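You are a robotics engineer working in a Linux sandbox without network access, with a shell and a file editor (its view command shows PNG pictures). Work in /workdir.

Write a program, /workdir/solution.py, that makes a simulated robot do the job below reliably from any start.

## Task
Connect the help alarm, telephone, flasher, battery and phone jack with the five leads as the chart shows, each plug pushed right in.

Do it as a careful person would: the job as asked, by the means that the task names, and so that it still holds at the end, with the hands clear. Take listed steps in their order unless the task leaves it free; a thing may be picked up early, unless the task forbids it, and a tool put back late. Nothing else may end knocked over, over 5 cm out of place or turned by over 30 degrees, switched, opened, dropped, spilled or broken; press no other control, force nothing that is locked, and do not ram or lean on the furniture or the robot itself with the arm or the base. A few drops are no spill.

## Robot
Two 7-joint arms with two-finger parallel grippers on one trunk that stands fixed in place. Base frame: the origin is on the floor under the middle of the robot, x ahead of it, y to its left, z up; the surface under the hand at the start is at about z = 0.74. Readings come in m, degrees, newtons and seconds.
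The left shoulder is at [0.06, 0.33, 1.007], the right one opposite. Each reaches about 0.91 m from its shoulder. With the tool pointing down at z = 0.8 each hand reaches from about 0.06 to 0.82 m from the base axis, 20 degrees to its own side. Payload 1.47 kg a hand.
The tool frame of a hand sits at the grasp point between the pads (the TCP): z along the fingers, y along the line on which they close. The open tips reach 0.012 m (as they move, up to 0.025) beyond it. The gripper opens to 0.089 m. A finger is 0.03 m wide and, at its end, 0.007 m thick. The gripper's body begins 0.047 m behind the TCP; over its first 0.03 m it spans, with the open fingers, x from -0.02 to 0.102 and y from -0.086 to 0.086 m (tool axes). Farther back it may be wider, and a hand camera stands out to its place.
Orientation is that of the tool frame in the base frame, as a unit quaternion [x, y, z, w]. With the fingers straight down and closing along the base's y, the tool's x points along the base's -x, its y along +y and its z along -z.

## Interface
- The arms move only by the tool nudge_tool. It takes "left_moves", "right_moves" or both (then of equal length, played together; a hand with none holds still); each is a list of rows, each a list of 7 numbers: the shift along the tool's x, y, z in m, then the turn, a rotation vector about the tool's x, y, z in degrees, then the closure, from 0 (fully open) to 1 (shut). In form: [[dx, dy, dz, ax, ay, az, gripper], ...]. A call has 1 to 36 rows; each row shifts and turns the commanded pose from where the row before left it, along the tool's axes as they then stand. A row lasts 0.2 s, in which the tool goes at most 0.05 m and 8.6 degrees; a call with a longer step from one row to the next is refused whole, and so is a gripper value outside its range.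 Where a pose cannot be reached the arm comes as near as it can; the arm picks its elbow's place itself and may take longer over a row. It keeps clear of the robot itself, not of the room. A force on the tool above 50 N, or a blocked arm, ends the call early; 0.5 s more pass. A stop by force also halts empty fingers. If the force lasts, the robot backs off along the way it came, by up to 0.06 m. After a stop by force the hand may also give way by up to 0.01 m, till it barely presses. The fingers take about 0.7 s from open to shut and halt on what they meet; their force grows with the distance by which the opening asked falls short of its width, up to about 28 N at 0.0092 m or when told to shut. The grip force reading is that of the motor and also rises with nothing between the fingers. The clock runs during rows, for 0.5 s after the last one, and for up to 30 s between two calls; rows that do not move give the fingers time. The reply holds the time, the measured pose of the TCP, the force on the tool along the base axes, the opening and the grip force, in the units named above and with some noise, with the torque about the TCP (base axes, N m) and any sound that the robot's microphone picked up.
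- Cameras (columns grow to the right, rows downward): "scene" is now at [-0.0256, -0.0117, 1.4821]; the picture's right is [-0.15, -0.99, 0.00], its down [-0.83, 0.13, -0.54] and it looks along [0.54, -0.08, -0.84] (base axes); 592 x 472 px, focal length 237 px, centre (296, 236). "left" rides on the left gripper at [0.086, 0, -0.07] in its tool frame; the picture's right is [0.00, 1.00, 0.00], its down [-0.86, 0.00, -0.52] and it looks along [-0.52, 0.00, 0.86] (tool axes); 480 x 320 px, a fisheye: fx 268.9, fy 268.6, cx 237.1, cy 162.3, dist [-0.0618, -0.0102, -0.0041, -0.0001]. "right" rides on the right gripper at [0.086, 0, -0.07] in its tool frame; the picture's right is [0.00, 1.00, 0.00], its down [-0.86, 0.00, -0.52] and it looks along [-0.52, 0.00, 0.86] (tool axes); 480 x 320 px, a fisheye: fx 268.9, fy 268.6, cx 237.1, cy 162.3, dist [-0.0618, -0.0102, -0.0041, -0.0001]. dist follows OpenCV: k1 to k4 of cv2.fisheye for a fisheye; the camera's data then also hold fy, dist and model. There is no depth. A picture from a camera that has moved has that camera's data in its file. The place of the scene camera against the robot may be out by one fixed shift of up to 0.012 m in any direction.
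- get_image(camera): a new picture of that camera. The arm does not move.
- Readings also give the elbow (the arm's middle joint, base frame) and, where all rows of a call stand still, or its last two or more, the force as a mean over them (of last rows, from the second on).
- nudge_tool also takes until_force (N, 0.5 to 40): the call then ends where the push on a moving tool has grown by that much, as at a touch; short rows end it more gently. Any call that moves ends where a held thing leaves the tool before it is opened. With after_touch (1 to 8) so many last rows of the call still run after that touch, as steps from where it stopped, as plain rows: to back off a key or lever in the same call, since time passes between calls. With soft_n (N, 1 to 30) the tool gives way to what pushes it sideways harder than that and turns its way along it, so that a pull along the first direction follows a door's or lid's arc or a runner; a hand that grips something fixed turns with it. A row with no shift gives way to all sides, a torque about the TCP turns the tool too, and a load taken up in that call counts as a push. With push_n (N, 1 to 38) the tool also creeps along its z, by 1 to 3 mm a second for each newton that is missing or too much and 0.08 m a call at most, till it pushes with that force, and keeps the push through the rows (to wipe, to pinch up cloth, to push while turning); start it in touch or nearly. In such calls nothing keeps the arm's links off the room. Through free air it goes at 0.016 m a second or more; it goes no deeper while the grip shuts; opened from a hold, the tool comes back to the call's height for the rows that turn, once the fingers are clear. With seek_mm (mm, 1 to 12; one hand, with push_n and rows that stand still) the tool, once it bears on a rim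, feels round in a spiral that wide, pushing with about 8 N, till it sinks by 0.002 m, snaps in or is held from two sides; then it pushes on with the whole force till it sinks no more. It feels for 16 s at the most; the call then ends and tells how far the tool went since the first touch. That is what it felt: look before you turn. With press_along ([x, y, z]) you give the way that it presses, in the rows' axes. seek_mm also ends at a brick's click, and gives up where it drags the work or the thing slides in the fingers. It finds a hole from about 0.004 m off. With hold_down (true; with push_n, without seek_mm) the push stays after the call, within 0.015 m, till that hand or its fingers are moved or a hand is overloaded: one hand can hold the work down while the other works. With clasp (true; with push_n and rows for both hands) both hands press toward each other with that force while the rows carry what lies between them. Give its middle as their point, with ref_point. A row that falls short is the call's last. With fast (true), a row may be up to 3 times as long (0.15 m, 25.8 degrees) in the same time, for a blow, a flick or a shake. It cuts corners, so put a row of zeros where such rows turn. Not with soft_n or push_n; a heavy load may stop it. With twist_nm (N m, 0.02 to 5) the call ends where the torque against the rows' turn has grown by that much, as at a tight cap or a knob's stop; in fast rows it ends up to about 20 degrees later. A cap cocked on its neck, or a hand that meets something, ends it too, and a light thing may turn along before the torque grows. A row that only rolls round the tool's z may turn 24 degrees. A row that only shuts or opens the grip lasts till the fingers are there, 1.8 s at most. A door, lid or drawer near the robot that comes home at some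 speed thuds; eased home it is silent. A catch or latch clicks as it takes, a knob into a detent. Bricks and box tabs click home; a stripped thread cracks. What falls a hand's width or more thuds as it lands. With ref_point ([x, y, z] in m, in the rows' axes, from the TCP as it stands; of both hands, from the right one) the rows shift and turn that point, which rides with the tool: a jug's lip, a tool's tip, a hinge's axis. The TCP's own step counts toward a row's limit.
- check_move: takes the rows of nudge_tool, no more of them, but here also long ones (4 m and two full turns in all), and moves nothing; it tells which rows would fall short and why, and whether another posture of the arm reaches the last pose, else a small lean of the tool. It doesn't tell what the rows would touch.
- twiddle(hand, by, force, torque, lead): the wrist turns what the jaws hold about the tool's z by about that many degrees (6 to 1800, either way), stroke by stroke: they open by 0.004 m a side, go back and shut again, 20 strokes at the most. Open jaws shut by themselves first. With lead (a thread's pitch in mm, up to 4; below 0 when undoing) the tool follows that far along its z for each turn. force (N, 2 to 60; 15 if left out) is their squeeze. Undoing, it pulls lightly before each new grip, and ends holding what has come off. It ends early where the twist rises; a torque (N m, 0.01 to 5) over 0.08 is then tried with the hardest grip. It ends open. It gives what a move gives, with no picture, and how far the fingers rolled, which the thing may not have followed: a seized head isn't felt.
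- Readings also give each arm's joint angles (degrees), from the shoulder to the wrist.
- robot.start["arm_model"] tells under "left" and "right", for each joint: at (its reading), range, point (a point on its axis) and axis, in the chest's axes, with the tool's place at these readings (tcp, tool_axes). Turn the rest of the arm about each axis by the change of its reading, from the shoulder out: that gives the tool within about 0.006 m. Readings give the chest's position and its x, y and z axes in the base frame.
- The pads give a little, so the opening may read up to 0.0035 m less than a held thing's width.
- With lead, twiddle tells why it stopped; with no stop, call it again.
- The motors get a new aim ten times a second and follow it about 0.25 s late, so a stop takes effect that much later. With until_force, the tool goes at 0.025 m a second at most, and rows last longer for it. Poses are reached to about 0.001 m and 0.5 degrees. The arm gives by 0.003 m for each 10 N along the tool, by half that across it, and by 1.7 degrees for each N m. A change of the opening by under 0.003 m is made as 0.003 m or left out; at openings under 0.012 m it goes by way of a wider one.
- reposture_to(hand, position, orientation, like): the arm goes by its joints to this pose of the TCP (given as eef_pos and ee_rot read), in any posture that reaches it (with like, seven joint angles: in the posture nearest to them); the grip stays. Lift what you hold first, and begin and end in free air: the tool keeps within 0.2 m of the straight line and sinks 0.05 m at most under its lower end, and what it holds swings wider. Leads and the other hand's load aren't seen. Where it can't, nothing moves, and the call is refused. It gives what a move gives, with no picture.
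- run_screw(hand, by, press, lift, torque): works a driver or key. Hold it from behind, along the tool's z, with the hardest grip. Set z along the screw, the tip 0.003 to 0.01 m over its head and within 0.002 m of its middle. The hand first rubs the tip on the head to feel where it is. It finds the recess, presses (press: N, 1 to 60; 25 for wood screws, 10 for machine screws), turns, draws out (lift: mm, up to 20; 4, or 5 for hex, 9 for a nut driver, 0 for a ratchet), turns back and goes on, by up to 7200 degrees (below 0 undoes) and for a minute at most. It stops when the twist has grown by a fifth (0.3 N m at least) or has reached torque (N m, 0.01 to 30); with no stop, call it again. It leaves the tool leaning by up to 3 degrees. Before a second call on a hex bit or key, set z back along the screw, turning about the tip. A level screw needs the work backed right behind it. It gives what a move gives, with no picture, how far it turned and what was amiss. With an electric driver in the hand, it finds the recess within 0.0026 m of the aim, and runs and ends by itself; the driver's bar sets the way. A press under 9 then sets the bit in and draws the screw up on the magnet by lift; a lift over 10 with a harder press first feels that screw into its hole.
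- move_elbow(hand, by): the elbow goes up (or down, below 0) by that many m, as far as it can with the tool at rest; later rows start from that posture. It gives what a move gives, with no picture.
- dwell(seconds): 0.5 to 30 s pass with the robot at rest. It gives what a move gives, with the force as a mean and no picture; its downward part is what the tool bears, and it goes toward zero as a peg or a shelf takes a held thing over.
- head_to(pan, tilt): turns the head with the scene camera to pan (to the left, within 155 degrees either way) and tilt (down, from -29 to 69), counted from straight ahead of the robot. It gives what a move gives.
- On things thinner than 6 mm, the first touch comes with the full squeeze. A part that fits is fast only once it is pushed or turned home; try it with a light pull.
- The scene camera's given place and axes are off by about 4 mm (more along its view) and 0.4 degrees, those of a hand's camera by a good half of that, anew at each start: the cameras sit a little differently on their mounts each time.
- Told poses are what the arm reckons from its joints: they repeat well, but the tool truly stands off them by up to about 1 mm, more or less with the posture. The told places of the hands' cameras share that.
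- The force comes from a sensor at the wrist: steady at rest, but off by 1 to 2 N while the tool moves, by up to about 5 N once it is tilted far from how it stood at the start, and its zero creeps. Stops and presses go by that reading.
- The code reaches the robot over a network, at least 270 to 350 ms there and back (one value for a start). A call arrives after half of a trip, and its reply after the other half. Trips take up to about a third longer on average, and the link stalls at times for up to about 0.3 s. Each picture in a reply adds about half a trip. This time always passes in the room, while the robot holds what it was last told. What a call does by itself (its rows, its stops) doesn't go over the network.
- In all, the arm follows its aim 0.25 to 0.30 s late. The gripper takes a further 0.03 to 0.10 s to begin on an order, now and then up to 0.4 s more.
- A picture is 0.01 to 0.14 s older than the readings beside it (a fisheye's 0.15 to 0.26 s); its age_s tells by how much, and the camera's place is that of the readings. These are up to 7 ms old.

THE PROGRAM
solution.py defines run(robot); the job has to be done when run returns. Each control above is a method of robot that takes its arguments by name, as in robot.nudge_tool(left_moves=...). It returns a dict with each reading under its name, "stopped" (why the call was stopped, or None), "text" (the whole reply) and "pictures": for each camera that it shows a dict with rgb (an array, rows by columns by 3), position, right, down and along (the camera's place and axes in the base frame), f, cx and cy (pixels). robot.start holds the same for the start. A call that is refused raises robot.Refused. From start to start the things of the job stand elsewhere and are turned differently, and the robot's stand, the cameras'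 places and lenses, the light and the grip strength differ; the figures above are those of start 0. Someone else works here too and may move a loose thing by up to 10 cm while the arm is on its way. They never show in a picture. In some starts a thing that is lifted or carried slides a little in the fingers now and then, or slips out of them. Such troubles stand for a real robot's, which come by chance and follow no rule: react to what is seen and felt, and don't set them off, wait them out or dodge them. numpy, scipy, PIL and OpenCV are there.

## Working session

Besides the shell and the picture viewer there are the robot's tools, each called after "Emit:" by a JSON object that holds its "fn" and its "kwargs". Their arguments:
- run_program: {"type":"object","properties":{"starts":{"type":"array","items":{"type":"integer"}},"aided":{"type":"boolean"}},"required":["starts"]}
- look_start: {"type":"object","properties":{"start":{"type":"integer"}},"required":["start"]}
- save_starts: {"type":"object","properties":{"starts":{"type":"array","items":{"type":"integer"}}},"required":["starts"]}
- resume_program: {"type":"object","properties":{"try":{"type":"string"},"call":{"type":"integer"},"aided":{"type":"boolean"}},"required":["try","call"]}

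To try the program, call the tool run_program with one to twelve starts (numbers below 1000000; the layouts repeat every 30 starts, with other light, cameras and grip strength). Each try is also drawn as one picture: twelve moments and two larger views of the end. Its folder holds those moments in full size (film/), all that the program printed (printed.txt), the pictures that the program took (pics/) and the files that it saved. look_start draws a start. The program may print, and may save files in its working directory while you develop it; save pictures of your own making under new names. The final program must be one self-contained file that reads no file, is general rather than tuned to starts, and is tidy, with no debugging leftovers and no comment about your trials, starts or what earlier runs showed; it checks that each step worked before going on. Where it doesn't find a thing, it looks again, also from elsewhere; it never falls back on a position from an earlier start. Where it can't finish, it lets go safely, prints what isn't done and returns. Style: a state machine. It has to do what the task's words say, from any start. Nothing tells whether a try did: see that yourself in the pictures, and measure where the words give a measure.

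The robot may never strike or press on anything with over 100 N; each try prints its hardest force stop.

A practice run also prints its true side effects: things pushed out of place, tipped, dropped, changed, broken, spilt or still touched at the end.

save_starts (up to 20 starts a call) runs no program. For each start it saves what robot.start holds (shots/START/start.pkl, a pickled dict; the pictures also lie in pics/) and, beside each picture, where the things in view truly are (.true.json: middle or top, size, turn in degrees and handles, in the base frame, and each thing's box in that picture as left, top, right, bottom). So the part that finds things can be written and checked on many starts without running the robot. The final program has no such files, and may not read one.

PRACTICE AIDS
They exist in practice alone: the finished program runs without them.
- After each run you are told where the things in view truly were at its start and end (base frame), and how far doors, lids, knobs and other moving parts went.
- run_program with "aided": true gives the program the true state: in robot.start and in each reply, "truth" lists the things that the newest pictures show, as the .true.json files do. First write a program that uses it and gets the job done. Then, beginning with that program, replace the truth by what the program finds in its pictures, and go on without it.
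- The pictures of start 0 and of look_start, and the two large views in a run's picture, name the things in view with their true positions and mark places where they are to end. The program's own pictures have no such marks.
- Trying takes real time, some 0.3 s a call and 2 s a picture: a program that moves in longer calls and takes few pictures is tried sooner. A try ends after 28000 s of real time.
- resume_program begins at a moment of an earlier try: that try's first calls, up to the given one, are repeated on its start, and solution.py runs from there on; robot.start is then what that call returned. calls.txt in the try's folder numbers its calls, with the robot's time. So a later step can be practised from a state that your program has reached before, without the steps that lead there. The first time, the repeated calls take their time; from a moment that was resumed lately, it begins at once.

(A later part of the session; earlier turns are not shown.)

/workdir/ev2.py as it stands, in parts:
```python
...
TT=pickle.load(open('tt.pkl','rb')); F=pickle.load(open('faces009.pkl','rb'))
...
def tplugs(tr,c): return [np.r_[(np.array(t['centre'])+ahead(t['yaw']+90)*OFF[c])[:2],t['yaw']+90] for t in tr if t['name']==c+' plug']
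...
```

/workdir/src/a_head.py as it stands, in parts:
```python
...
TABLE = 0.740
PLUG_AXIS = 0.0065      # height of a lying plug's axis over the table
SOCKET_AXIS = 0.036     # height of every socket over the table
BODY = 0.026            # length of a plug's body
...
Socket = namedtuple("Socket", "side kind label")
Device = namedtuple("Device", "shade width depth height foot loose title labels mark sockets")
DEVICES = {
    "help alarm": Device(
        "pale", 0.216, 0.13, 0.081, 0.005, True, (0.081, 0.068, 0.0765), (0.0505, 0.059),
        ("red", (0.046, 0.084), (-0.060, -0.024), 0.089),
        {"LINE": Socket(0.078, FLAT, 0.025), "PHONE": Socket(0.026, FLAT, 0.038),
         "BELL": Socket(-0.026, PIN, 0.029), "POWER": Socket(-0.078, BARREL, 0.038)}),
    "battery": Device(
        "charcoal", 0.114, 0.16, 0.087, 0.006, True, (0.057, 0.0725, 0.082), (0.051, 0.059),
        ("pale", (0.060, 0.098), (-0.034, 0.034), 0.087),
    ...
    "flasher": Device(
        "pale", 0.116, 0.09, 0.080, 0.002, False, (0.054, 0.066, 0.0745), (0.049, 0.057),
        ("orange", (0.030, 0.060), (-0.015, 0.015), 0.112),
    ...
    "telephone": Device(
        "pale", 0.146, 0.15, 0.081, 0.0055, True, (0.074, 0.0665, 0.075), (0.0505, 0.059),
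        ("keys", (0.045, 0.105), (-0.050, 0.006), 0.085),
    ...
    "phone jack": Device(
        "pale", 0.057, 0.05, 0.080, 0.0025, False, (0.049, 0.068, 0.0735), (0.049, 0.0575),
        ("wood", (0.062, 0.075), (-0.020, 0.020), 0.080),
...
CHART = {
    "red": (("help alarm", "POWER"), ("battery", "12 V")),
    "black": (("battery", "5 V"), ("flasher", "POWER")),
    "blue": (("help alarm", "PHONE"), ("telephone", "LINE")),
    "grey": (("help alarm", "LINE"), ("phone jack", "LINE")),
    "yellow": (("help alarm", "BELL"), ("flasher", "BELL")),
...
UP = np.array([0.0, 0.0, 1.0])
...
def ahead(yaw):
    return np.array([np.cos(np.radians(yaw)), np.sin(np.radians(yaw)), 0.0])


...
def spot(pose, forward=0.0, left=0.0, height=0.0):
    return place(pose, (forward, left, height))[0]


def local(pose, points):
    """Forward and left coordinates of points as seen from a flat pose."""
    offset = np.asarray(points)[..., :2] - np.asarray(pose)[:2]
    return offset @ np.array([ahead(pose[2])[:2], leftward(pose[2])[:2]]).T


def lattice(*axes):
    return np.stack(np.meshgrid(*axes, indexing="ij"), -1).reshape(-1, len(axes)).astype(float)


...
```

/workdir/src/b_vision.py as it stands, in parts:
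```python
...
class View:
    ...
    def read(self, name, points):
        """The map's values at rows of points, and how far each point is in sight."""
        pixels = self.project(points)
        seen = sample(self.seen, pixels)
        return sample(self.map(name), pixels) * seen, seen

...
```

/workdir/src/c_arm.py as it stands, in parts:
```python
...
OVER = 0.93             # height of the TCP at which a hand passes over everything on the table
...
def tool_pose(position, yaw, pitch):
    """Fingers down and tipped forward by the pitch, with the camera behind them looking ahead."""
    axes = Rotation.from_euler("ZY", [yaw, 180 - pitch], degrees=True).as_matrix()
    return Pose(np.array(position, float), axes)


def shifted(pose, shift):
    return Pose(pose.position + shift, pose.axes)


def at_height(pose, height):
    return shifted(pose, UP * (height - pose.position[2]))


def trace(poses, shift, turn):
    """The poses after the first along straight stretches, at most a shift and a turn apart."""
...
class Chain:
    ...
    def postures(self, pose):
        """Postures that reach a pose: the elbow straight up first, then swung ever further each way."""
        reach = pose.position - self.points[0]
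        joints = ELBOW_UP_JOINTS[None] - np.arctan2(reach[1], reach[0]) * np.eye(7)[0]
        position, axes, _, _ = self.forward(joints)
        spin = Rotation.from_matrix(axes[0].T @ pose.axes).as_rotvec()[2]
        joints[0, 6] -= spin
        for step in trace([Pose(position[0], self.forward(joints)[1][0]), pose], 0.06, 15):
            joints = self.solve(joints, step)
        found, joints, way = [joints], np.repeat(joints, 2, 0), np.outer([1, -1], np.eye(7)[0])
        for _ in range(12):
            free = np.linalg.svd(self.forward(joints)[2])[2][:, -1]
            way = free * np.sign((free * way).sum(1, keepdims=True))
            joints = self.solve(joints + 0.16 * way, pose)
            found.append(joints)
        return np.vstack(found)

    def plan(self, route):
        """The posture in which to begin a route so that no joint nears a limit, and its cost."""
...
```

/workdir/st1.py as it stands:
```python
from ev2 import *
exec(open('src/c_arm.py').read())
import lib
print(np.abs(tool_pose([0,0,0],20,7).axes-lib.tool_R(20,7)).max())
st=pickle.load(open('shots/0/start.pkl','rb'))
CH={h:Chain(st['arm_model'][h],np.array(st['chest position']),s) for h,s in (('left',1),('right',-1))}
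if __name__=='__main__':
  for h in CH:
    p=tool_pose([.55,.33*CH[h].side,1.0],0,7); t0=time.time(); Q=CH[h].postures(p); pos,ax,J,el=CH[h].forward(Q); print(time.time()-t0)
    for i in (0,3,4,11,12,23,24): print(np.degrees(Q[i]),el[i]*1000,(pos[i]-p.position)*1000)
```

```bash
cd /workdir; sed -i 's/for _ in range(12):\r//; s/        for _ in range(12):/        for _ in range(22):/' src/c_arm.py; cat > src/d_geo.py <<'E'

# --------------------------------------------------------------------------- ways and grasps

FINGER_HALF = 0.015     # half a finger's width
TIP = 0.025             # how far the tips of nearly shut fingers stand beyond the TCP
SET_BACK = 0.004        # the fingers' front edge is this far behind the plug's shoulder
LOOK_RISE = 0.075       # a plug is looked at from this far over its grasp
CARRY_HEIGHT = 0.060    # of a carried plug's axis over the table
STAND_OFF = 0.032       # from a held plug's shoulder to the face, when the socket is sighted

# Corners of the fingers, the gripper's body, the camera and the wrist in the tool frame.
HAND = np.vstack([lattice([-0.015, 0.015], [-0.026, 0.026], [TIP, -0.01]),
                  lattice([-0.020, 0.040], [-0.065, 0, 0.065], [-0.047]),
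                  lattice([0.070, 0.102], [-0.030, 0.030], [-0.047]),
                  lattice([-0.040], [-0.025, 0.025], [-0.10])])


def grip_point(pitch):
    """Where a held plug's shoulder is: ahead of the TCP, and under it."""
    cos, sin = np.cos(np.radians(pitch)), np.sin(np.radians(pitch))
    return FINGER_HALF * cos + TIP * sin + SET_BACK, TIP * cos + FINGER_HALF * sin + 0.001 - PLUG_AXIS


def holding(shoulder, yaw, pitch):
    """The hand's pose when a held plug's shoulder is at a point."""
    forward, down = grip_point(pitch)
    return tool_pose(shoulder - forward * ahead(yaw) + down * UP, yaw, pitch)


def grasp_pose(plug, pitch, along=0.0):
    return holding(spot(plug, BODY / 2 + along, 0, PLUG_AXIS), plug[2], pitch)


def socket_pose(face, socket, pitch, gap, height=SOCKET_AXIS):
    return holding(spot(face, -gap, socket.side, height), face[2], pitch)


def inspection_pose(face, socket):
    return tool_pose(spot(face, -0.04, 0.7 * socket.side, 0.132), face[2], 15)


def clear_of_devices(poses, faces, nose=0.0, margin=0.006):
    """Whether the hand, with a plug's nose ahead of its fingers, keeps off the devices at all poses."""
    corners = np.vstack([HAND, [-FINGER_HALF - nose, 0, TIP]])
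    points = np.vstack([pose.position + corners @ pose.axes.T for pose in poses])
    heights = points[:, 2] - TABLE
    for name, face in faces.items():
        device = DEVICES[name]
        forward, left = local(face, points).T
        shade, _, _, top = device.mark
        within = (np.abs(left) < device.width / 2 + margin) & (forward < device.depth + margin)
        if (within & (forward > -margin) & (heights < device.height + margin)).any() or \
                (within & (forward > 0.015 - margin) & (heights < device.peak + margin)).any():
            return False
    return True


def carry_route(start, end, faces, kind):
    """Waypoints that lift a plug, take it across clear of the devices and lower it at the end."""
    height = TABLE + CARRY_HEIGHT + grip_point(0)[1]
    lifted, over = at_height(start, height), at_height(end, height)
    back = -ahead(np.mean([face[2] for face in faces.values()]))
    for detour in (0.0, 0.025, 0.05, 0.09, 0.14):
        route = [lifted, shifted(lifted, back * detour), shifted(over, back * detour), over]
        if clear_of_devices(trace(route, 0.012, 8)[2:-1] or [over], faces, SET_BACK + kind.nose):
            return [lifted, over, end] if detour == 0 else route + [end]
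    return None


def survey_pose(row, side, forward, left, height, pitch):
    return tool_pose(spot(row, forward, side * left, height), row[2], pitch)


def press_pose(face, device, socket):
    """Where the left hand's shut finger tips press on a device's top, leaning away from the right hand."""
    point = spot(face, 0.087, min(socket.side + 0.097, 0.062, device.width / 2 - 0.025), device.height)
    pose = tool_pose(point, face[2] - 60, 18)
    return shifted(pose, -pose.axes @ (FINGER_HALF, 0, TIP))

E
python3 - <<'E'
s=open('/workdir/src/a_head.py').read()
s=s.replace('"shade width depth height foot loose','"shade width depth height peak foot loose')
s=s.replace('0.13, 0.081, 0.005,','0.13, 0.081, 0.089, 0.005,').replace('0.16, 0.087, 0.006,','0.16, 0.087, 0.087, 0.006,').replace('0.09, 0.080, 0.002,','0.09, 0.080, 0.145, 0.002,').replace('0.15, 0.081, 0.0055,','0.15, 0.081, 0.109, 0.0055,').replace('0.05, 0.080, 0.0025,','0.05, 0.080, 0.080, 0.0025,')
open('/workdir/src/a_head.py','w').write(s)
s=open('/workdir/src/d_geo.py').read().replace("        shade, _, _, top = device.mark\n",""); open('/workdir/src/d_geo.py','w').write(s)
E
cat > st2.py <<'E'
from st1 import *
exec(open('src/d_geo.py').read())
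t0=time.time()
for s,f in F.items():
    row=np.array([*f['help alarm'][:2],np.degrees(np.arctan2(*(f['phone jack']-f['flasher'])[:2]*[-1,1]))])
    line=f'{s} '
    for h in CH:
        q,c=CH[h].plan([survey_pose(row,CH[h].side,-.205,.21,.26,5)]); line+='%.1f '%c
    for lab in ('POWER','BELL'):
        pp=press_pose(f['help alarm'],DEVICES['help alarm'],DEVICES['help alarm'].sockets[lab]); line+='H%.1f '%CH['left'].plan([at_height(pp,1.0),pp])[1]
    for c,socks in CHART.items():
        line+='| '+c[:3]+' '
        for dv,lab in socks:
            so=DEVICES[dv].sockets[lab]; face=f[dv]
            for p in sorted(tplugs(TT[s%30][c+' plug'],c),key=lambda p:-p[1]):
                r=''
                for h in CH:
                    g=grasp_pose(p,7); I=inspection_pose(face,so); cr=carry_route(g,socket_pose(face,so,7,STAND_OFF),f,so.kind)
                    if cr is None or not clear_of_devices([g],f): r='dev'; break
                    q,cost=CH[h].plan([at_height(I,1.0),I,at_height(I,OVER),at_height(g,OVER),g,*cr,socket_pose(face,so,7,0)])
                    r+=(h[0]+'%d'%min(9,cost*2)) if cost<99 else '--'
                line+=r+' '
    print(line)
print(time.time()-t0)
E
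python3 st2.py
```

```text
2.220446049250313e-16
31 0.0 0.6 H0.0 H0.0 | red l0r0 l0r0 l0-- l0-- | bla ---- --r1 ---- --r1 | blu ---- l1r0 l4-- l1r0 | gre l0r0 l0r0 ---- ---- | yel ---- ---- --r1 --r1 
32 0.5 0.2 H0.0 H0.0 | red --r0 l0r0 --r0 l0r0 | bla l0r1 l0r1 ---- ---- | blu ---- ---- ---- l3-- | gre l1r0 l0r0 ---- ---- | yel l0-- l0-- l0r2 l0r3 
33 0.8 0.0 Hinf Hinf | red l0r0 l0r0 l0r0 l0r0 | bla --r0 --r0 ---- ---- | blu ---- ---- l1-- l1-- | gre l3-- l1-- l1-- ---- | yel l0r0 l0r1 --r1 --r2 
34 0.8 0.2 Hinf Hinf | red l0r0 l0r0 l0r0 l0r0 | bla --r0 --r1 ---- ---- | blu ---- ---- ---- ---- | gre l1r0 l0r0 ---- ---- | yel l0r0 l0r0 ---- ---- 
35 0.3 0.8 H0.0 H0.0 | red l0r0 l0r0 --r1 --r1 | bla ---- ---- ---- ---- | blu ---- ---- l3-- l3-- | gre l0r0 l0r0 ---- ---- | yel ---- ---- --r1 --r1 
36 0.8 0.2 H0.0 H0.0 | red l0r0 l0r0 l0r0 l0r0 | bla l0-- l0-- --r2 --r1 | blu ---- l1r0 ---- ---- | gre --r0 l0r0 l2-- ---- | yel l0-- ---- --r1 ---- 
41 0.0 0.7 H0.1 H0.0 | red l0r0 l0r1 ---- ---- | bla --r1 --r1 --r1 --r1 | blu l0-- l0r0 l0-- l0r0 | gre l0r0 l0r0 ---- ---- | yel l0-- ---- --r2 --r2 
49 0.8 0.0 Hinf Hinf | red l1r0 l1r0 l1r0 l0r0 | bla --r0 --r0 ---- ---- | blu ---- ---- l1-- l1-- | gre ---- ---- l0-- l1-- | yel l0r0 l0r0 --r1 --r1 
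51 0.8 0.0 Hinf Hinf | red l0r0 l0r0 --r0 --r0 | bla --r0 --r1 ---- ---- | blu ---- ---- l1-- l1-- | gre l1-- l0-- l2-- ---- | yel l2r0 --r0 --r2 --r2 
56 0.1 0.9 H0.0 H0.0 | red l0r1 l0-- ---- --r2 | bla --r1 --r1 --r1 --r1 | blu l0r0 l0r0 l1r0 l1r0 | gre l0r0 l0r0 ---- ---- | yel --r1 ---- --r3 --r1 
57 0.6 0.3 H0.0 H0.0 | red l0-- l0r0 l0-- l0r0 | bla --r0 l1r0 --r2 --r2 | blu ---- ---- ---- l2-- | gre l1-- l0-- l2-- ---- | yel l0r0 l0-- l0r1 l0r3 
58 0.0 1.0 Hinf H0.0 | red l0r0 l0r0 --r1 --r1 | bla --r2 --r2 ---- ---- | blu l0-- l0-- l0-- l0-- | gre l0r0 l0r0 ---- ---- | yel --r0 --r0 ---- --r3 
27.305503129959106
```

```bash
cd /workdir && ls && cat src/a_head.py && cat src/d_geo.py
```

```text
cal.pkl
cal1.py
cal2.py
cam.py
data.py
ev1.py
ev2.py
faces009.pkl
k2.py
kin.py
lib.py
mont.py
pics
runs
shots
sock0.pkl
solution.py
src
st1.py
st2.py
start0
tt.pkl
tt.py
v
vis1.py
vis2.py
vis3.py
"""Wire up the help station: five leads, ten plugs, each pushed right into its socket.

All poses are in the robot's base frame, in metres; angles are in degrees. A flat pose is
(x, y, yaw), where yaw is the way in which a plug points or is pushed into a device's face.
"""
from collections import namedtuple
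from dataclasses import dataclass

import cv2
import numpy as np
from scipy.spatial.transform import Rotation

# --------------------------------------------------------------------------- the things

TABLE = 0.740
PLUG_AXIS = 0.0065      # height of a lying plug's axis over the table
SOCKET_AXIS = 0.036     # height of every socket over the table
BODY = 0.026            # length of a plug's body

Kind = namedtuple("Kind", "width nose hole keyed")
FLAT = Kind(width=0.015, nose=0.0125, hole=(0.013, 0.009), keyed=True)
PIN = Kind(width=0.013, nose=0.014, hole=(0.004, 0.004), keyed=False)
BARREL = Kind(width=0.013, nose=0.010, hole=(0.006, 0.006), keyed=False)

# Lettering is given by its width, foot and head; a mark on a device's top by its shade, its
# stretch forward and to the left of the face's middle, and its height.
Socket = namedtuple("Socket", "side kind label")
Device = namedtuple("Device", "shade width depth height peak foot loose title labels mark sockets")
DEVICES = {
    "help alarm": Device(
        "pale", 0.216, 0.13, 0.081, 0.089, 0.005, True, (0.081, 0.068, 0.0765), (0.0505, 0.059),
        ("red", (0.046, 0.084), (-0.060, -0.024), 0.089),
        {"LINE": Socket(0.078, FLAT, 0.025), "PHONE": Socket(0.026, FLAT, 0.038),
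         "BELL": Socket(-0.026, PIN, 0.029), "POWER": Socket(-0.078, BARREL, 0.038)}),
    "battery": Device(
        "charcoal", 0.114, 0.16, 0.087, 0.087, 0.006, True, (0.057, 0.0725, 0.082), (0.051, 0.059),
        ("pale", (0.060, 0.098), (-0.034, 0.034), 0.087),
        {"12 V": Socket(0.028, BARREL, 0.022), "5 V": Socket(-0.028, BARREL, 0.016)}),
    "flasher": Device(
        "pale", 0.116, 0.09, 0.080, 0.145, 0.002, False, (0.054, 0.066, 0.0745), (0.049, 0.057),
        ("orange", (0.030, 0.060), (-0.015, 0.015), 0.112),
        {"BELL": Socket(0.028, PIN, 0.029), "POWER": Socket(-0.028, BARREL, 0.038)}),
    "telephone": Device(
        "pale", 0.146, 0.15, 0.081, 0.109, 0.0055, True, (0.074, 0.0665, 0.075), (0.0505, 0.059),
        ("keys", (0.045, 0.105), (-0.050, 0.006), 0.085),
        {"LINE": Socket(0.0, FLAT, 0.025)}),
    "phone jack": Device(
        "pale", 0.057, 0.05, 0.080, 0.080, 0.0025, False, (0.049, 0.068, 0.0735), (0.049, 0.0575),
        ("wood", (0.062, 0.075), (-0.020, 0.020), 0.080),
        {"LINE": Socket(0.0, FLAT, 0.025)}),
}

# The chart: the two sockets that each lead joins.
CHART = {
    "red": (("help alarm", "POWER"), ("battery", "12 V")),
    "black": (("battery", "5 V"), ("flasher", "POWER")),
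    "blue": (("help alarm", "PHONE"), ("telephone", "LINE")),
    "grey": (("help alarm", "LINE"), ("phone jack", "LINE")),
    "yellow": (("help alarm", "BELL"), ("flasher", "BELL")),
}

# Shades are told by brightness, warmth and greenness against the table's wood (log ratios).
# Each rule names one of these, a value that is not yet the shade and one that plainly is.
BRIGHT, WARM, GREEN = range(3)
SHADES = {
    "red": [(GREEN, -0.17, -0.42), (WARM, -0.60, -0.30)],
    "yellow": [(GREEN, 0.13, 0.37)],
    "blue": [(WARM, -0.75, -1.20)],
    "grey": [(WARM, -0.25, -0.55), (WARM, -1.25, -0.95), (BRIGHT, -0.15, 0.20)],
    "black": [(WARM, -0.15, -0.45), (WARM, -1.20, -0.90), (BRIGHT, 0.00, -0.30)],
    "orange": [(WARM, 0.25, 0.55), (GREEN, -0.25, -0.10), (GREEN, 0.35, 0.20)],
    "pale": [(WARM, -0.12, -0.28), (BRIGHT, -0.45, -0.10)],
    "charcoal": [(BRIGHT, -0.45, -0.80)],
}
# Warmth and greenness of each lead's plugs, for telling how much of a pixel a plug covers.
TINTS = {"red": (0.50, -0.54), "yellow": (0.64, 0.42), "blue": (-1.55, -0.12),
         "grey": (-0.66, -0.07), "black": (-0.56, -0.08)}

UP = np.array([0.0, 0.0, 1.0])


def kind_of(colour):
    device, label = CHART[colour][0]
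    return DEVICES[device].sockets[label].kind


def ahead(yaw):
    return np.array([np.cos(np.radians(yaw)), np.sin(np.radians(yaw)), 0.0])


def leftward(yaw):
    return ahead(yaw + 90)


def wrap(angle):
    return (angle + 180) % 360 - 180


def place(poses, points):
    """Base coordinates of points (forward, left, height over the table) of things at flat poses."""
    poses, points = np.asarray(poses, float)[..., None, :], np.atleast_2d(points)
    cos, sin = np.cos(np.radians(poses[..., 2])), np.sin(np.radians(poses[..., 2]))
    x = poses[..., 0] + cos * points[:, 0] - sin * points[:, 1]
    y = poses[..., 1] + sin * points[:, 0] + cos * points[:, 1]
    return np.stack([x, y, np.broadcast_to(TABLE + points[:, 2], x.shape)], -1)


def spot(pose, forward=0.0, left=0.0, height=0.0):
    return place(pose, (forward, left, height))[0]


def local(pose, points):
    """Forward and left coordinates of points as seen from a flat pose."""
    offset = np.asarray(points)[..., :2] - np.asarray(pose)[:2]
    return offset @ np.array([ahead(pose[2])[:2], leftward(pose[2])[:2]]).T


def lattice(*axes):
    return np.stack(np.meshgrid(*axes, indexing="ij"), -1).reshape(-1, len(axes)).astype(float)


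def span(low, high, step):
    return np.linspace(low, high, max(2, int(round(abs(high - low) / step)) + 1))


def ramp(values, low, high):
    return np.clip((values - low) / (high - low), 0, 1)


# --------------------------------------------------------------------------- ways and grasps

FINGER_HALF = 0.015     # half a finger's width
TIP = 0.025             # how far the tips of nearly shut fingers stand beyond the TCP
SET_BACK = 0.004        # the fingers' front edge is this far behind the plug's shoulder
LOOK_RISE = 0.075       # a plug is looked at from this far over its grasp
CARRY_HEIGHT = 0.060    # of a carried plug's axis over the table
STAND_OFF = 0.032       # from a held plug's shoulder to the face, when the socket is sighted

# Corners of the fingers, the gripper's body, the camera and the wrist in the tool frame.
HAND = np.vstack([lattice([-0.015, 0.015], [-0.026, 0.026], [TIP, -0.01]),
                  lattice([-0.020, 0.040], [-0.065, 0, 0.065], [-0.047]),
                  lattice([0.070, 0.102], [-0.030, 0.030], [-0.047]),
                  lattice([-0.040], [-0.025, 0.025], [-0.10])])


def grip_point(pitch):
    """Where a held plug's shoulder is: ahead of the TCP, and under it."""
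    cos, sin = np.cos(np.radians(pitch)), np.sin(np.radians(pitch))
    return FINGER_HALF * cos + TIP * sin + SET_BACK, TIP * cos + FINGER_HALF * sin + 0.001 - PLUG_AXIS


def holding(shoulder, yaw, pitch):
    """The hand's pose when a held plug's shoulder is at a point."""
    forward, down = grip_point(pitch)
    return tool_pose(shoulder - forward * ahead(yaw) + down * UP, yaw, pitch)


def grasp_pose(plug, pitch, along=0.0):
    return holding(spot(plug, BODY / 2 + along, 0, PLUG_AXIS), plug[2], pitch)


def socket_pose(face, socket, pitch, gap, height=SOCKET_AXIS):
    return holding(spot(face, -gap, socket.side, height), face[2], pitch)


def inspection_pose(face, socket):
    return tool_pose(spot(face, -0.04, 0.7 * socket.side, 0.132), face[2], 15)


def clear_of_devices(poses, faces, nose=0.0, margin=0.006):
    """Whether the hand, with a plug's nose ahead of its fingers, keeps off the devices at all poses."""
    corners = np.vstack([HAND, [-FINGER_HALF - nose, 0, TIP]])
    points = np.vstack([pose.position + corners @ pose.axes.T for pose in poses])
    heights = points[:, 2] - TABLE
    for name, face in faces.items():
        device = DEVICES[name]
        forward, left = local(face, points).T
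        within = (np.abs(left) < device.width / 2 + margin) & (forward < device.depth + margin)
        if (within & (forward > -margin) & (heights < device.height + margin)).any() or \
                (within & (forward > 0.015 - margin) & (heights < device.peak + margin)).any():
            return False
    return True


def carry_route(start, end, faces, kind):
    """Waypoints that lift a plug, take it across clear of the devices and lower it at the end."""
    height = TABLE + CARRY_HEIGHT + grip_point(0)[1]
    lifted, over = at_height(start, height), at_height(end, height)
    back = -ahead(np.mean([face[2] for face in faces.values()]))
    for detour in (0.0, 0.025, 0.05, 0.09, 0.14):
        route = [lifted, shifted(lifted, back * detour), shifted(over, back * detour), over]
        if clear_of_devices(trace(route, 0.012, 8)[2:-1] or [over], faces, SET_BACK + kind.nose):
            return [lifted, over, end] if detour == 0 else route + [end]
    return None


def survey_pose(row, side, forward, left, height, pitch):
    return tool_pose(spot(row, forward, side * left, height), row[2], pitch)


def press_pose(face, device, socket):
    """Where the left hand's shut finger tips press on a device's top, leaning away from the right hand."""
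    point = spot(face, 0.087, min(socket.side + 0.097, 0.062, device.width / 2 - 0.025), device.height)
    pose = tool_pose(point, face[2] - 60, 18)
    return shifted(pose, -pose.axes @ (FINGER_HALF, 0, TIP))
```

```bash
cd /workdir && cat src/c_arm.py && cat st2.py && cat st1.py | head -40
```

```text
# --------------------------------------------------------------------------- the arms

Pose = namedtuple("Pose", "position axes")

FULL_OPENING = 0.089
HIGH = 1.0              # height of the TCP from which an arm may change its posture
OVER = 0.93             # height of the TCP at which a hand passes over everything on the table
ELBOW_OUT = 0.40        # the elbows are kept this near to the middle, away from the room
ELBOW_UP_JOINTS = np.radians([0, -15, 0, 135, 0, 45, 0])


class Setback(Exception):
    """A step did not work out; the job goes on from a fresh look at the table."""


def tool_pose(position, yaw, pitch):
    """Fingers down and tipped forward by the pitch, with the camera behind them looking ahead."""
    axes = Rotation.from_euler("ZY", [yaw, 180 - pitch], degrees=True).as_matrix()
    return Pose(np.array(position, float), axes)


def shifted(pose, shift):
    return Pose(pose.position + shift, pose.axes)


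def at_height(pose, height):
    return shifted(pose, UP * (height - pose.position[2]))


def trace(poses, shift, turn):
    """The poses after the first along straight stretches, at most a shift and a turn apart."""
    steps = []
    for start, end in zip(poses, poses[1:]):
        way = end.position - start.position
        spin = Rotation.from_matrix(end.axes @ start.axes.T).as_rotvec()
        count = int(np.ceil(max(np.linalg.norm(way) / shift, np.degrees(np.linalg.norm(spin)) / turn, 1e-6)))
        steps += [Pose(start.position + way * part, Rotation.from_rotvec(spin * part).as_matrix() @ start.axes)
                  for part in np.arange(1, count + 1) / count]
    return steps


class Chain:
    """An arm's kinematics, for many postures at once (rows of joint angles in radians)."""

    def __init__(self, model, chest, side):
        self.zero, self.limits = np.radians(model["at"]), np.radians(model["range"])
        self.points, self.tcp = np.array(model["point"]) + chest, np.array(model["tcp"]) + chest
        self.axes = np.array(model["axis"]) / np.linalg.norm(model["axis"], axis=1, keepdims=True)
        self.tool, self.side = np.array(model["tool_axes"]).T, side

    def forward(self, joints):
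        """The tool's position and axes, the Jacobian and the elbow."""
        turn, shift = np.tile(np.eye(3), (len(joints), 1, 1)), np.zeros((len(joints), 3))
        points, axes = [], []
        for point, axis, angles in zip(self.points, self.axes, (joints - self.zero).T):
            points.append(turn @ point + shift)
            axes.append(turn @ axis)
            turn = turn @ Rotation.from_rotvec(angles[:, None] * axis).as_matrix()
            shift = points[-1] - turn @ point
        position = turn @ self.tcp + shift
        jacobian = np.stack([np.hstack([np.cross(a, position - p), a]) for a, p in zip(axes, points)], -1)
        return position, turn @ self.tool, jacobian, points[3]

    def solve(self, joints, pose, rounds=2):
        """The nearest postures that reach a pose, as the arm itself would come to them."""
        for _ in range(rounds):
            position, axes, jacobian, _ = self.forward(joints)
            spin = Rotation.from_matrix(pose.axes @ axes.transpose(0, 2, 1)).as_rotvec()
            error = np.hstack([pose.position - position, spin])[..., None]
            across = jacobian.transpose(0, 2, 1)
            change = (across @ np.linalg.solve(jacobian @ across + 2e-5 * np.eye(6), error))[..., 0]
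            joints = joints + change / np.maximum(1, np.abs(change).max(1, keepdims=True) / 0.4)
        return joints

    def postures(self, pose):
        """Postures that reach a pose: the elbow straight up first, then swung ever further each way."""
        reach = pose.position - self.points[0]
        joints = ELBOW_UP_JOINTS[None] - np.arctan2(reach[1], reach[0]) * np.eye(7)[0]
        position, axes, _, _ = self.forward(joints)
        spin = Rotation.from_matrix(axes[0].T @ pose.axes).as_rotvec()[2]
        joints[0, 6] -= spin
        for step in trace([Pose(position[0], self.forward(joints)[1][0]), pose], 0.06, 15):
            joints = self.solve(joints, step)
        found, joints, way = [joints], np.repeat(joints, 2, 0), np.outer([1, -1], np.eye(7)[0])
        for _ in range(22):
            free = np.linalg.svd(self.forward(joints)[2])[2][:, -1]
            way = free * np.sign((free * way).sum(1, keepdims=True))
            joints = self.solve(joints + 0.16 * way, pose)
            found.append(joints)
        return np.vstack(found)

    def plan(self, route):
        """The posture in which to begin a route so that no joint nears a limit, and its cost."""
        start = joints = self.postures(route[0])
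        passed, cost = [], np.zeros(len(start))
        for pose in [route[0]] + trace(route, 0.05, 12):
            joints = self.solve(joints, pose)
            position, _, _, elbow = self.forward(joints)
            cost[np.linalg.norm(position - pose.position, axis=1) > 0.001] = np.inf
            cost[(self.side * elbow[:, 1] > max(ELBOW_OUT, self.side * pose.position[1] - 0.12))
                 | (self.side * elbow[:, 1] < 0.12) | (elbow[:, 2] < 1.02)] = np.inf
            passed.append(joints)
        passed = np.array(passed)
        whole_turns = np.round((passed[..., 6].min(0) + passed[..., 6].max(0)) / (4 * np.pi))
        passed[..., 6] -= 2 * np.pi * whole_turns
        room = np.degrees(np.minimum(passed - self.limits[:, 0], self.limits[:, 1] - passed).min(0))
        cost[(room < [10, 10, 10, 2, 10, 10, 12]).any(1)] = np.inf
        cost += (ramp(room, 30, 0) ** 2).sum(1) * 3 + np.abs(start - start[0])[:, [0, 2, 4]].max(1) * 0.5
        return passed[0, cost.argmin()], cost.min()


class Rig:
    """The robot, with the newest readings that it gave."""

    def __init__(self, robot):
        self.robot, self.readings = robot, robot.start
        self.left, self.right = Arm(self, "left"), Arm(self, "right")
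        self.arms = (self.left, self.right)

    def call(self, control, **arguments):
        try:
            reply = getattr(self.robot, control)(**arguments)
        except self.robot.Refused as refusal:
            raise Setback(f"{control} was refused: {refusal}") from refusal
        if "left_eef_pos" in reply:
            self.readings = reply
        return reply

    def play(self, rows, **options):
        """Run rows for one or both arms, in as many calls as they take, or until one is stopped."""
        length = max(len(own) for own in rows.values())
        rows = {arm: own + [arm.still()] * (length - len(own)) for arm, own in rows.items()}
        for first in range(0, length, 36):
            reply = self.call("nudge_tool", **options,
                              **{f"{arm.name}_moves": own[first:first + 36] for arm, own in rows.items()})
            if reply["stopped"]:
                break
        return reply

    def other(self, arm):
        return self.right if arm is self.left else self.left


class Arm:
    """One arm with its gripper and camera."""

    def __init__(self, rig, name):
        self.rig, self.name, self.side = rig, name, 1 if name == "left" else -1
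        self.chain = Chain(rig.readings["arm_model"][name], np.array(rig.readings["chest position"]), self.side)
        self.closure = 0.0
        self.mount, self.mount_score = CAMERA_PLACE, 0.0

    def reading(self, key):
        return np.array(self.rig.readings[f"{self.name}_{key}"], float)

    @property
    def pose(self):
        return Pose(self.reading("eef_pos"), Rotation.from_quat(self.reading("ee_rot")).as_matrix())

    @property
    def opening(self):
        return float(self.reading("width"))

    @property
    def force(self):
        return self.reading("mean force" if f"{self.name}_mean force" in self.rig.readings else "contact_force")

    def still(self):
        return [0.0] * 6 + [self.closure]

    def rows(self, waypoints, step=0.04):
        poses = [self.pose] + trace([self.pose, *waypoints], step, 8)
        return [[*map(float, a.axes.T @ (b.position - a.position)),
                 *map(float, Rotation.from_matrix(a.axes.T @ b.axes).as_rotvec(degrees=True)), self.closure]
                for a, b in zip(poses, poses[1:])]

    def move(self, *waypoints, step=0.04, **options):
        """Go through the waypoints and come to rest, or stop early on the way."""
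        return self.rig.play({self: self.rows(waypoints, step) + [self.still()] * 2}, **options)

    def go(self, *waypoints, step=0.04, **options):
        """Like move, but the last waypoint has to be reached."""
        reply = self.move(*waypoints, step=step, **options)
        self.confirm(waypoints[-1], reply)

    def confirm(self, pose, reply):
        askew = Rotation.from_matrix(self.pose.axes.T @ pose.axes).magnitude()
        if reply["stopped"] or np.linalg.norm(self.pose.position - pose.position) > 0.006 or askew > 0.05:
            raise Setback(f"the {self.name} hand did not get where it was sent ({reply['stopped']})")

    def settle(self, pose):
        """Correct the last tenths of a millimetre to a pose that is all but reached."""
        for _ in range(3):
            if np.linalg.norm(self.pose.position - pose.position) < 0.0004:
                break
            self.move(pose)

    def nudge(self, shift, step=0.04, **options):
        return self.move(shifted(self.pose, shift), step=step, **options)

    def aim_fingers(self, opening):
        """Ask for an opening; the fingers go there during the next move."""
        self.closure = float(np.clip(1 - opening / FULL_OPENING, 0, 1))

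    def set_fingers(self, opening):
        self.aim_fingers(opening)
        self.rig.play({self: [self.still()] * 3})

    def enter(self, pose, joints):
        """Rise clear of the table, then take up a pose in a planned posture."""
        if self.pose.position[2] < HIGH - 0.05:
            self.move(at_height(self.pose, HIGH - 0.02))
        reply = self.rig.call("reposture_to", hand=self.name, position=pose.position.tolist(),
                              orientation=Rotation.from_matrix(pose.axes).as_quat().tolist(),
                              like=np.degrees(joints).tolist())
        self.confirm(pose, reply)

    def look(self, calibrate=False):
        picture = self.rig.call("get_image", camera=self.name)["pictures"][self.name]
        if calibrate and self.opening > FULL_OPENING - 0.001:
            mount, score = camera_mount(picture)
            if score > self.mount_score:
                self.mount, self.mount_score = mount, score
        return View(picture, self.pose.position, self.mount, self.opening)

from st1 import *
exec(open('src/d_geo.py').read())
t0=time.time()
for s,f in F.items():
    row=np.array([*f['help alarm'][:2],np.degrees(np.arctan2(*(f['phone jack']-f['flasher'])[:2]*[-1,1]))])
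    line=f'{s} '
    for h in CH:
        q,c=CH[h].plan([survey_pose(row,CH[h].side,-.205,.21,.26,5)]); line+='%.1f '%c
    for lab in ('POWER','BELL'):
        pp=press_pose(f['help alarm'],DEVICES['help alarm'],DEVICES['help alarm'].sockets[lab]); line+='H%.1f '%CH['left'].plan([at_height(pp,1.0),pp])[1]
    for c,socks in CHART.items():
        line+='| '+c[:3]+' '
        for dv,lab in socks:
            so=DEVICES[dv].sockets[lab]; face=f[dv]
            for p in sorted(tplugs(TT[s%30][c+' plug'],c),key=lambda p:-p[1]):
                r=''
                for h in CH:
                    g=grasp_pose(p,7); I=inspection_pose(face,so); cr=carry_route(g,socket_pose(face,so,7,STAND_OFF),f,so.kind)
                    if cr is None or not clear_of_devices([g],f): r='dev'; break
                    q,cost=CH[h].plan([at_height(I,1.0),I,at_height(I,OVER),at_height(g,OVER),g,*cr,socket_pose(face,so,7,0)])
                    r+=(h[0]+'%d'%min(9,cost*2)) if cost<99 else '--'
                line+=r+' '
    print(line)
print(time.time()-t0)
from ev2 import *
exec(open('src/c_arm.py').read())
import lib
print(np.abs(tool_pose([0,0,0],20,7).axes-lib.tool_R(20,7)).max())
st=pickle.load(open('shots/0/start.pkl','rb'))
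CH={h:Chain(st['arm_model'][h],np.array(st['chest position']),s) for h,s in (('left',1),('right',-1))}
if __name__=='__main__':
  for h in CH:
    p=tool_pose([.55,.33*CH[h].side,1.0],0,7); t0=time.time(); Q=CH[h].postures(p); pos,ax,J,el=CH[h].forward(Q); print(time.time()-t0)
    for i in (0,3,4,11,12,23,24): print(np.degrees(Q[i]),el[i]*1000,(pos[i]-p.position)*1000)
```

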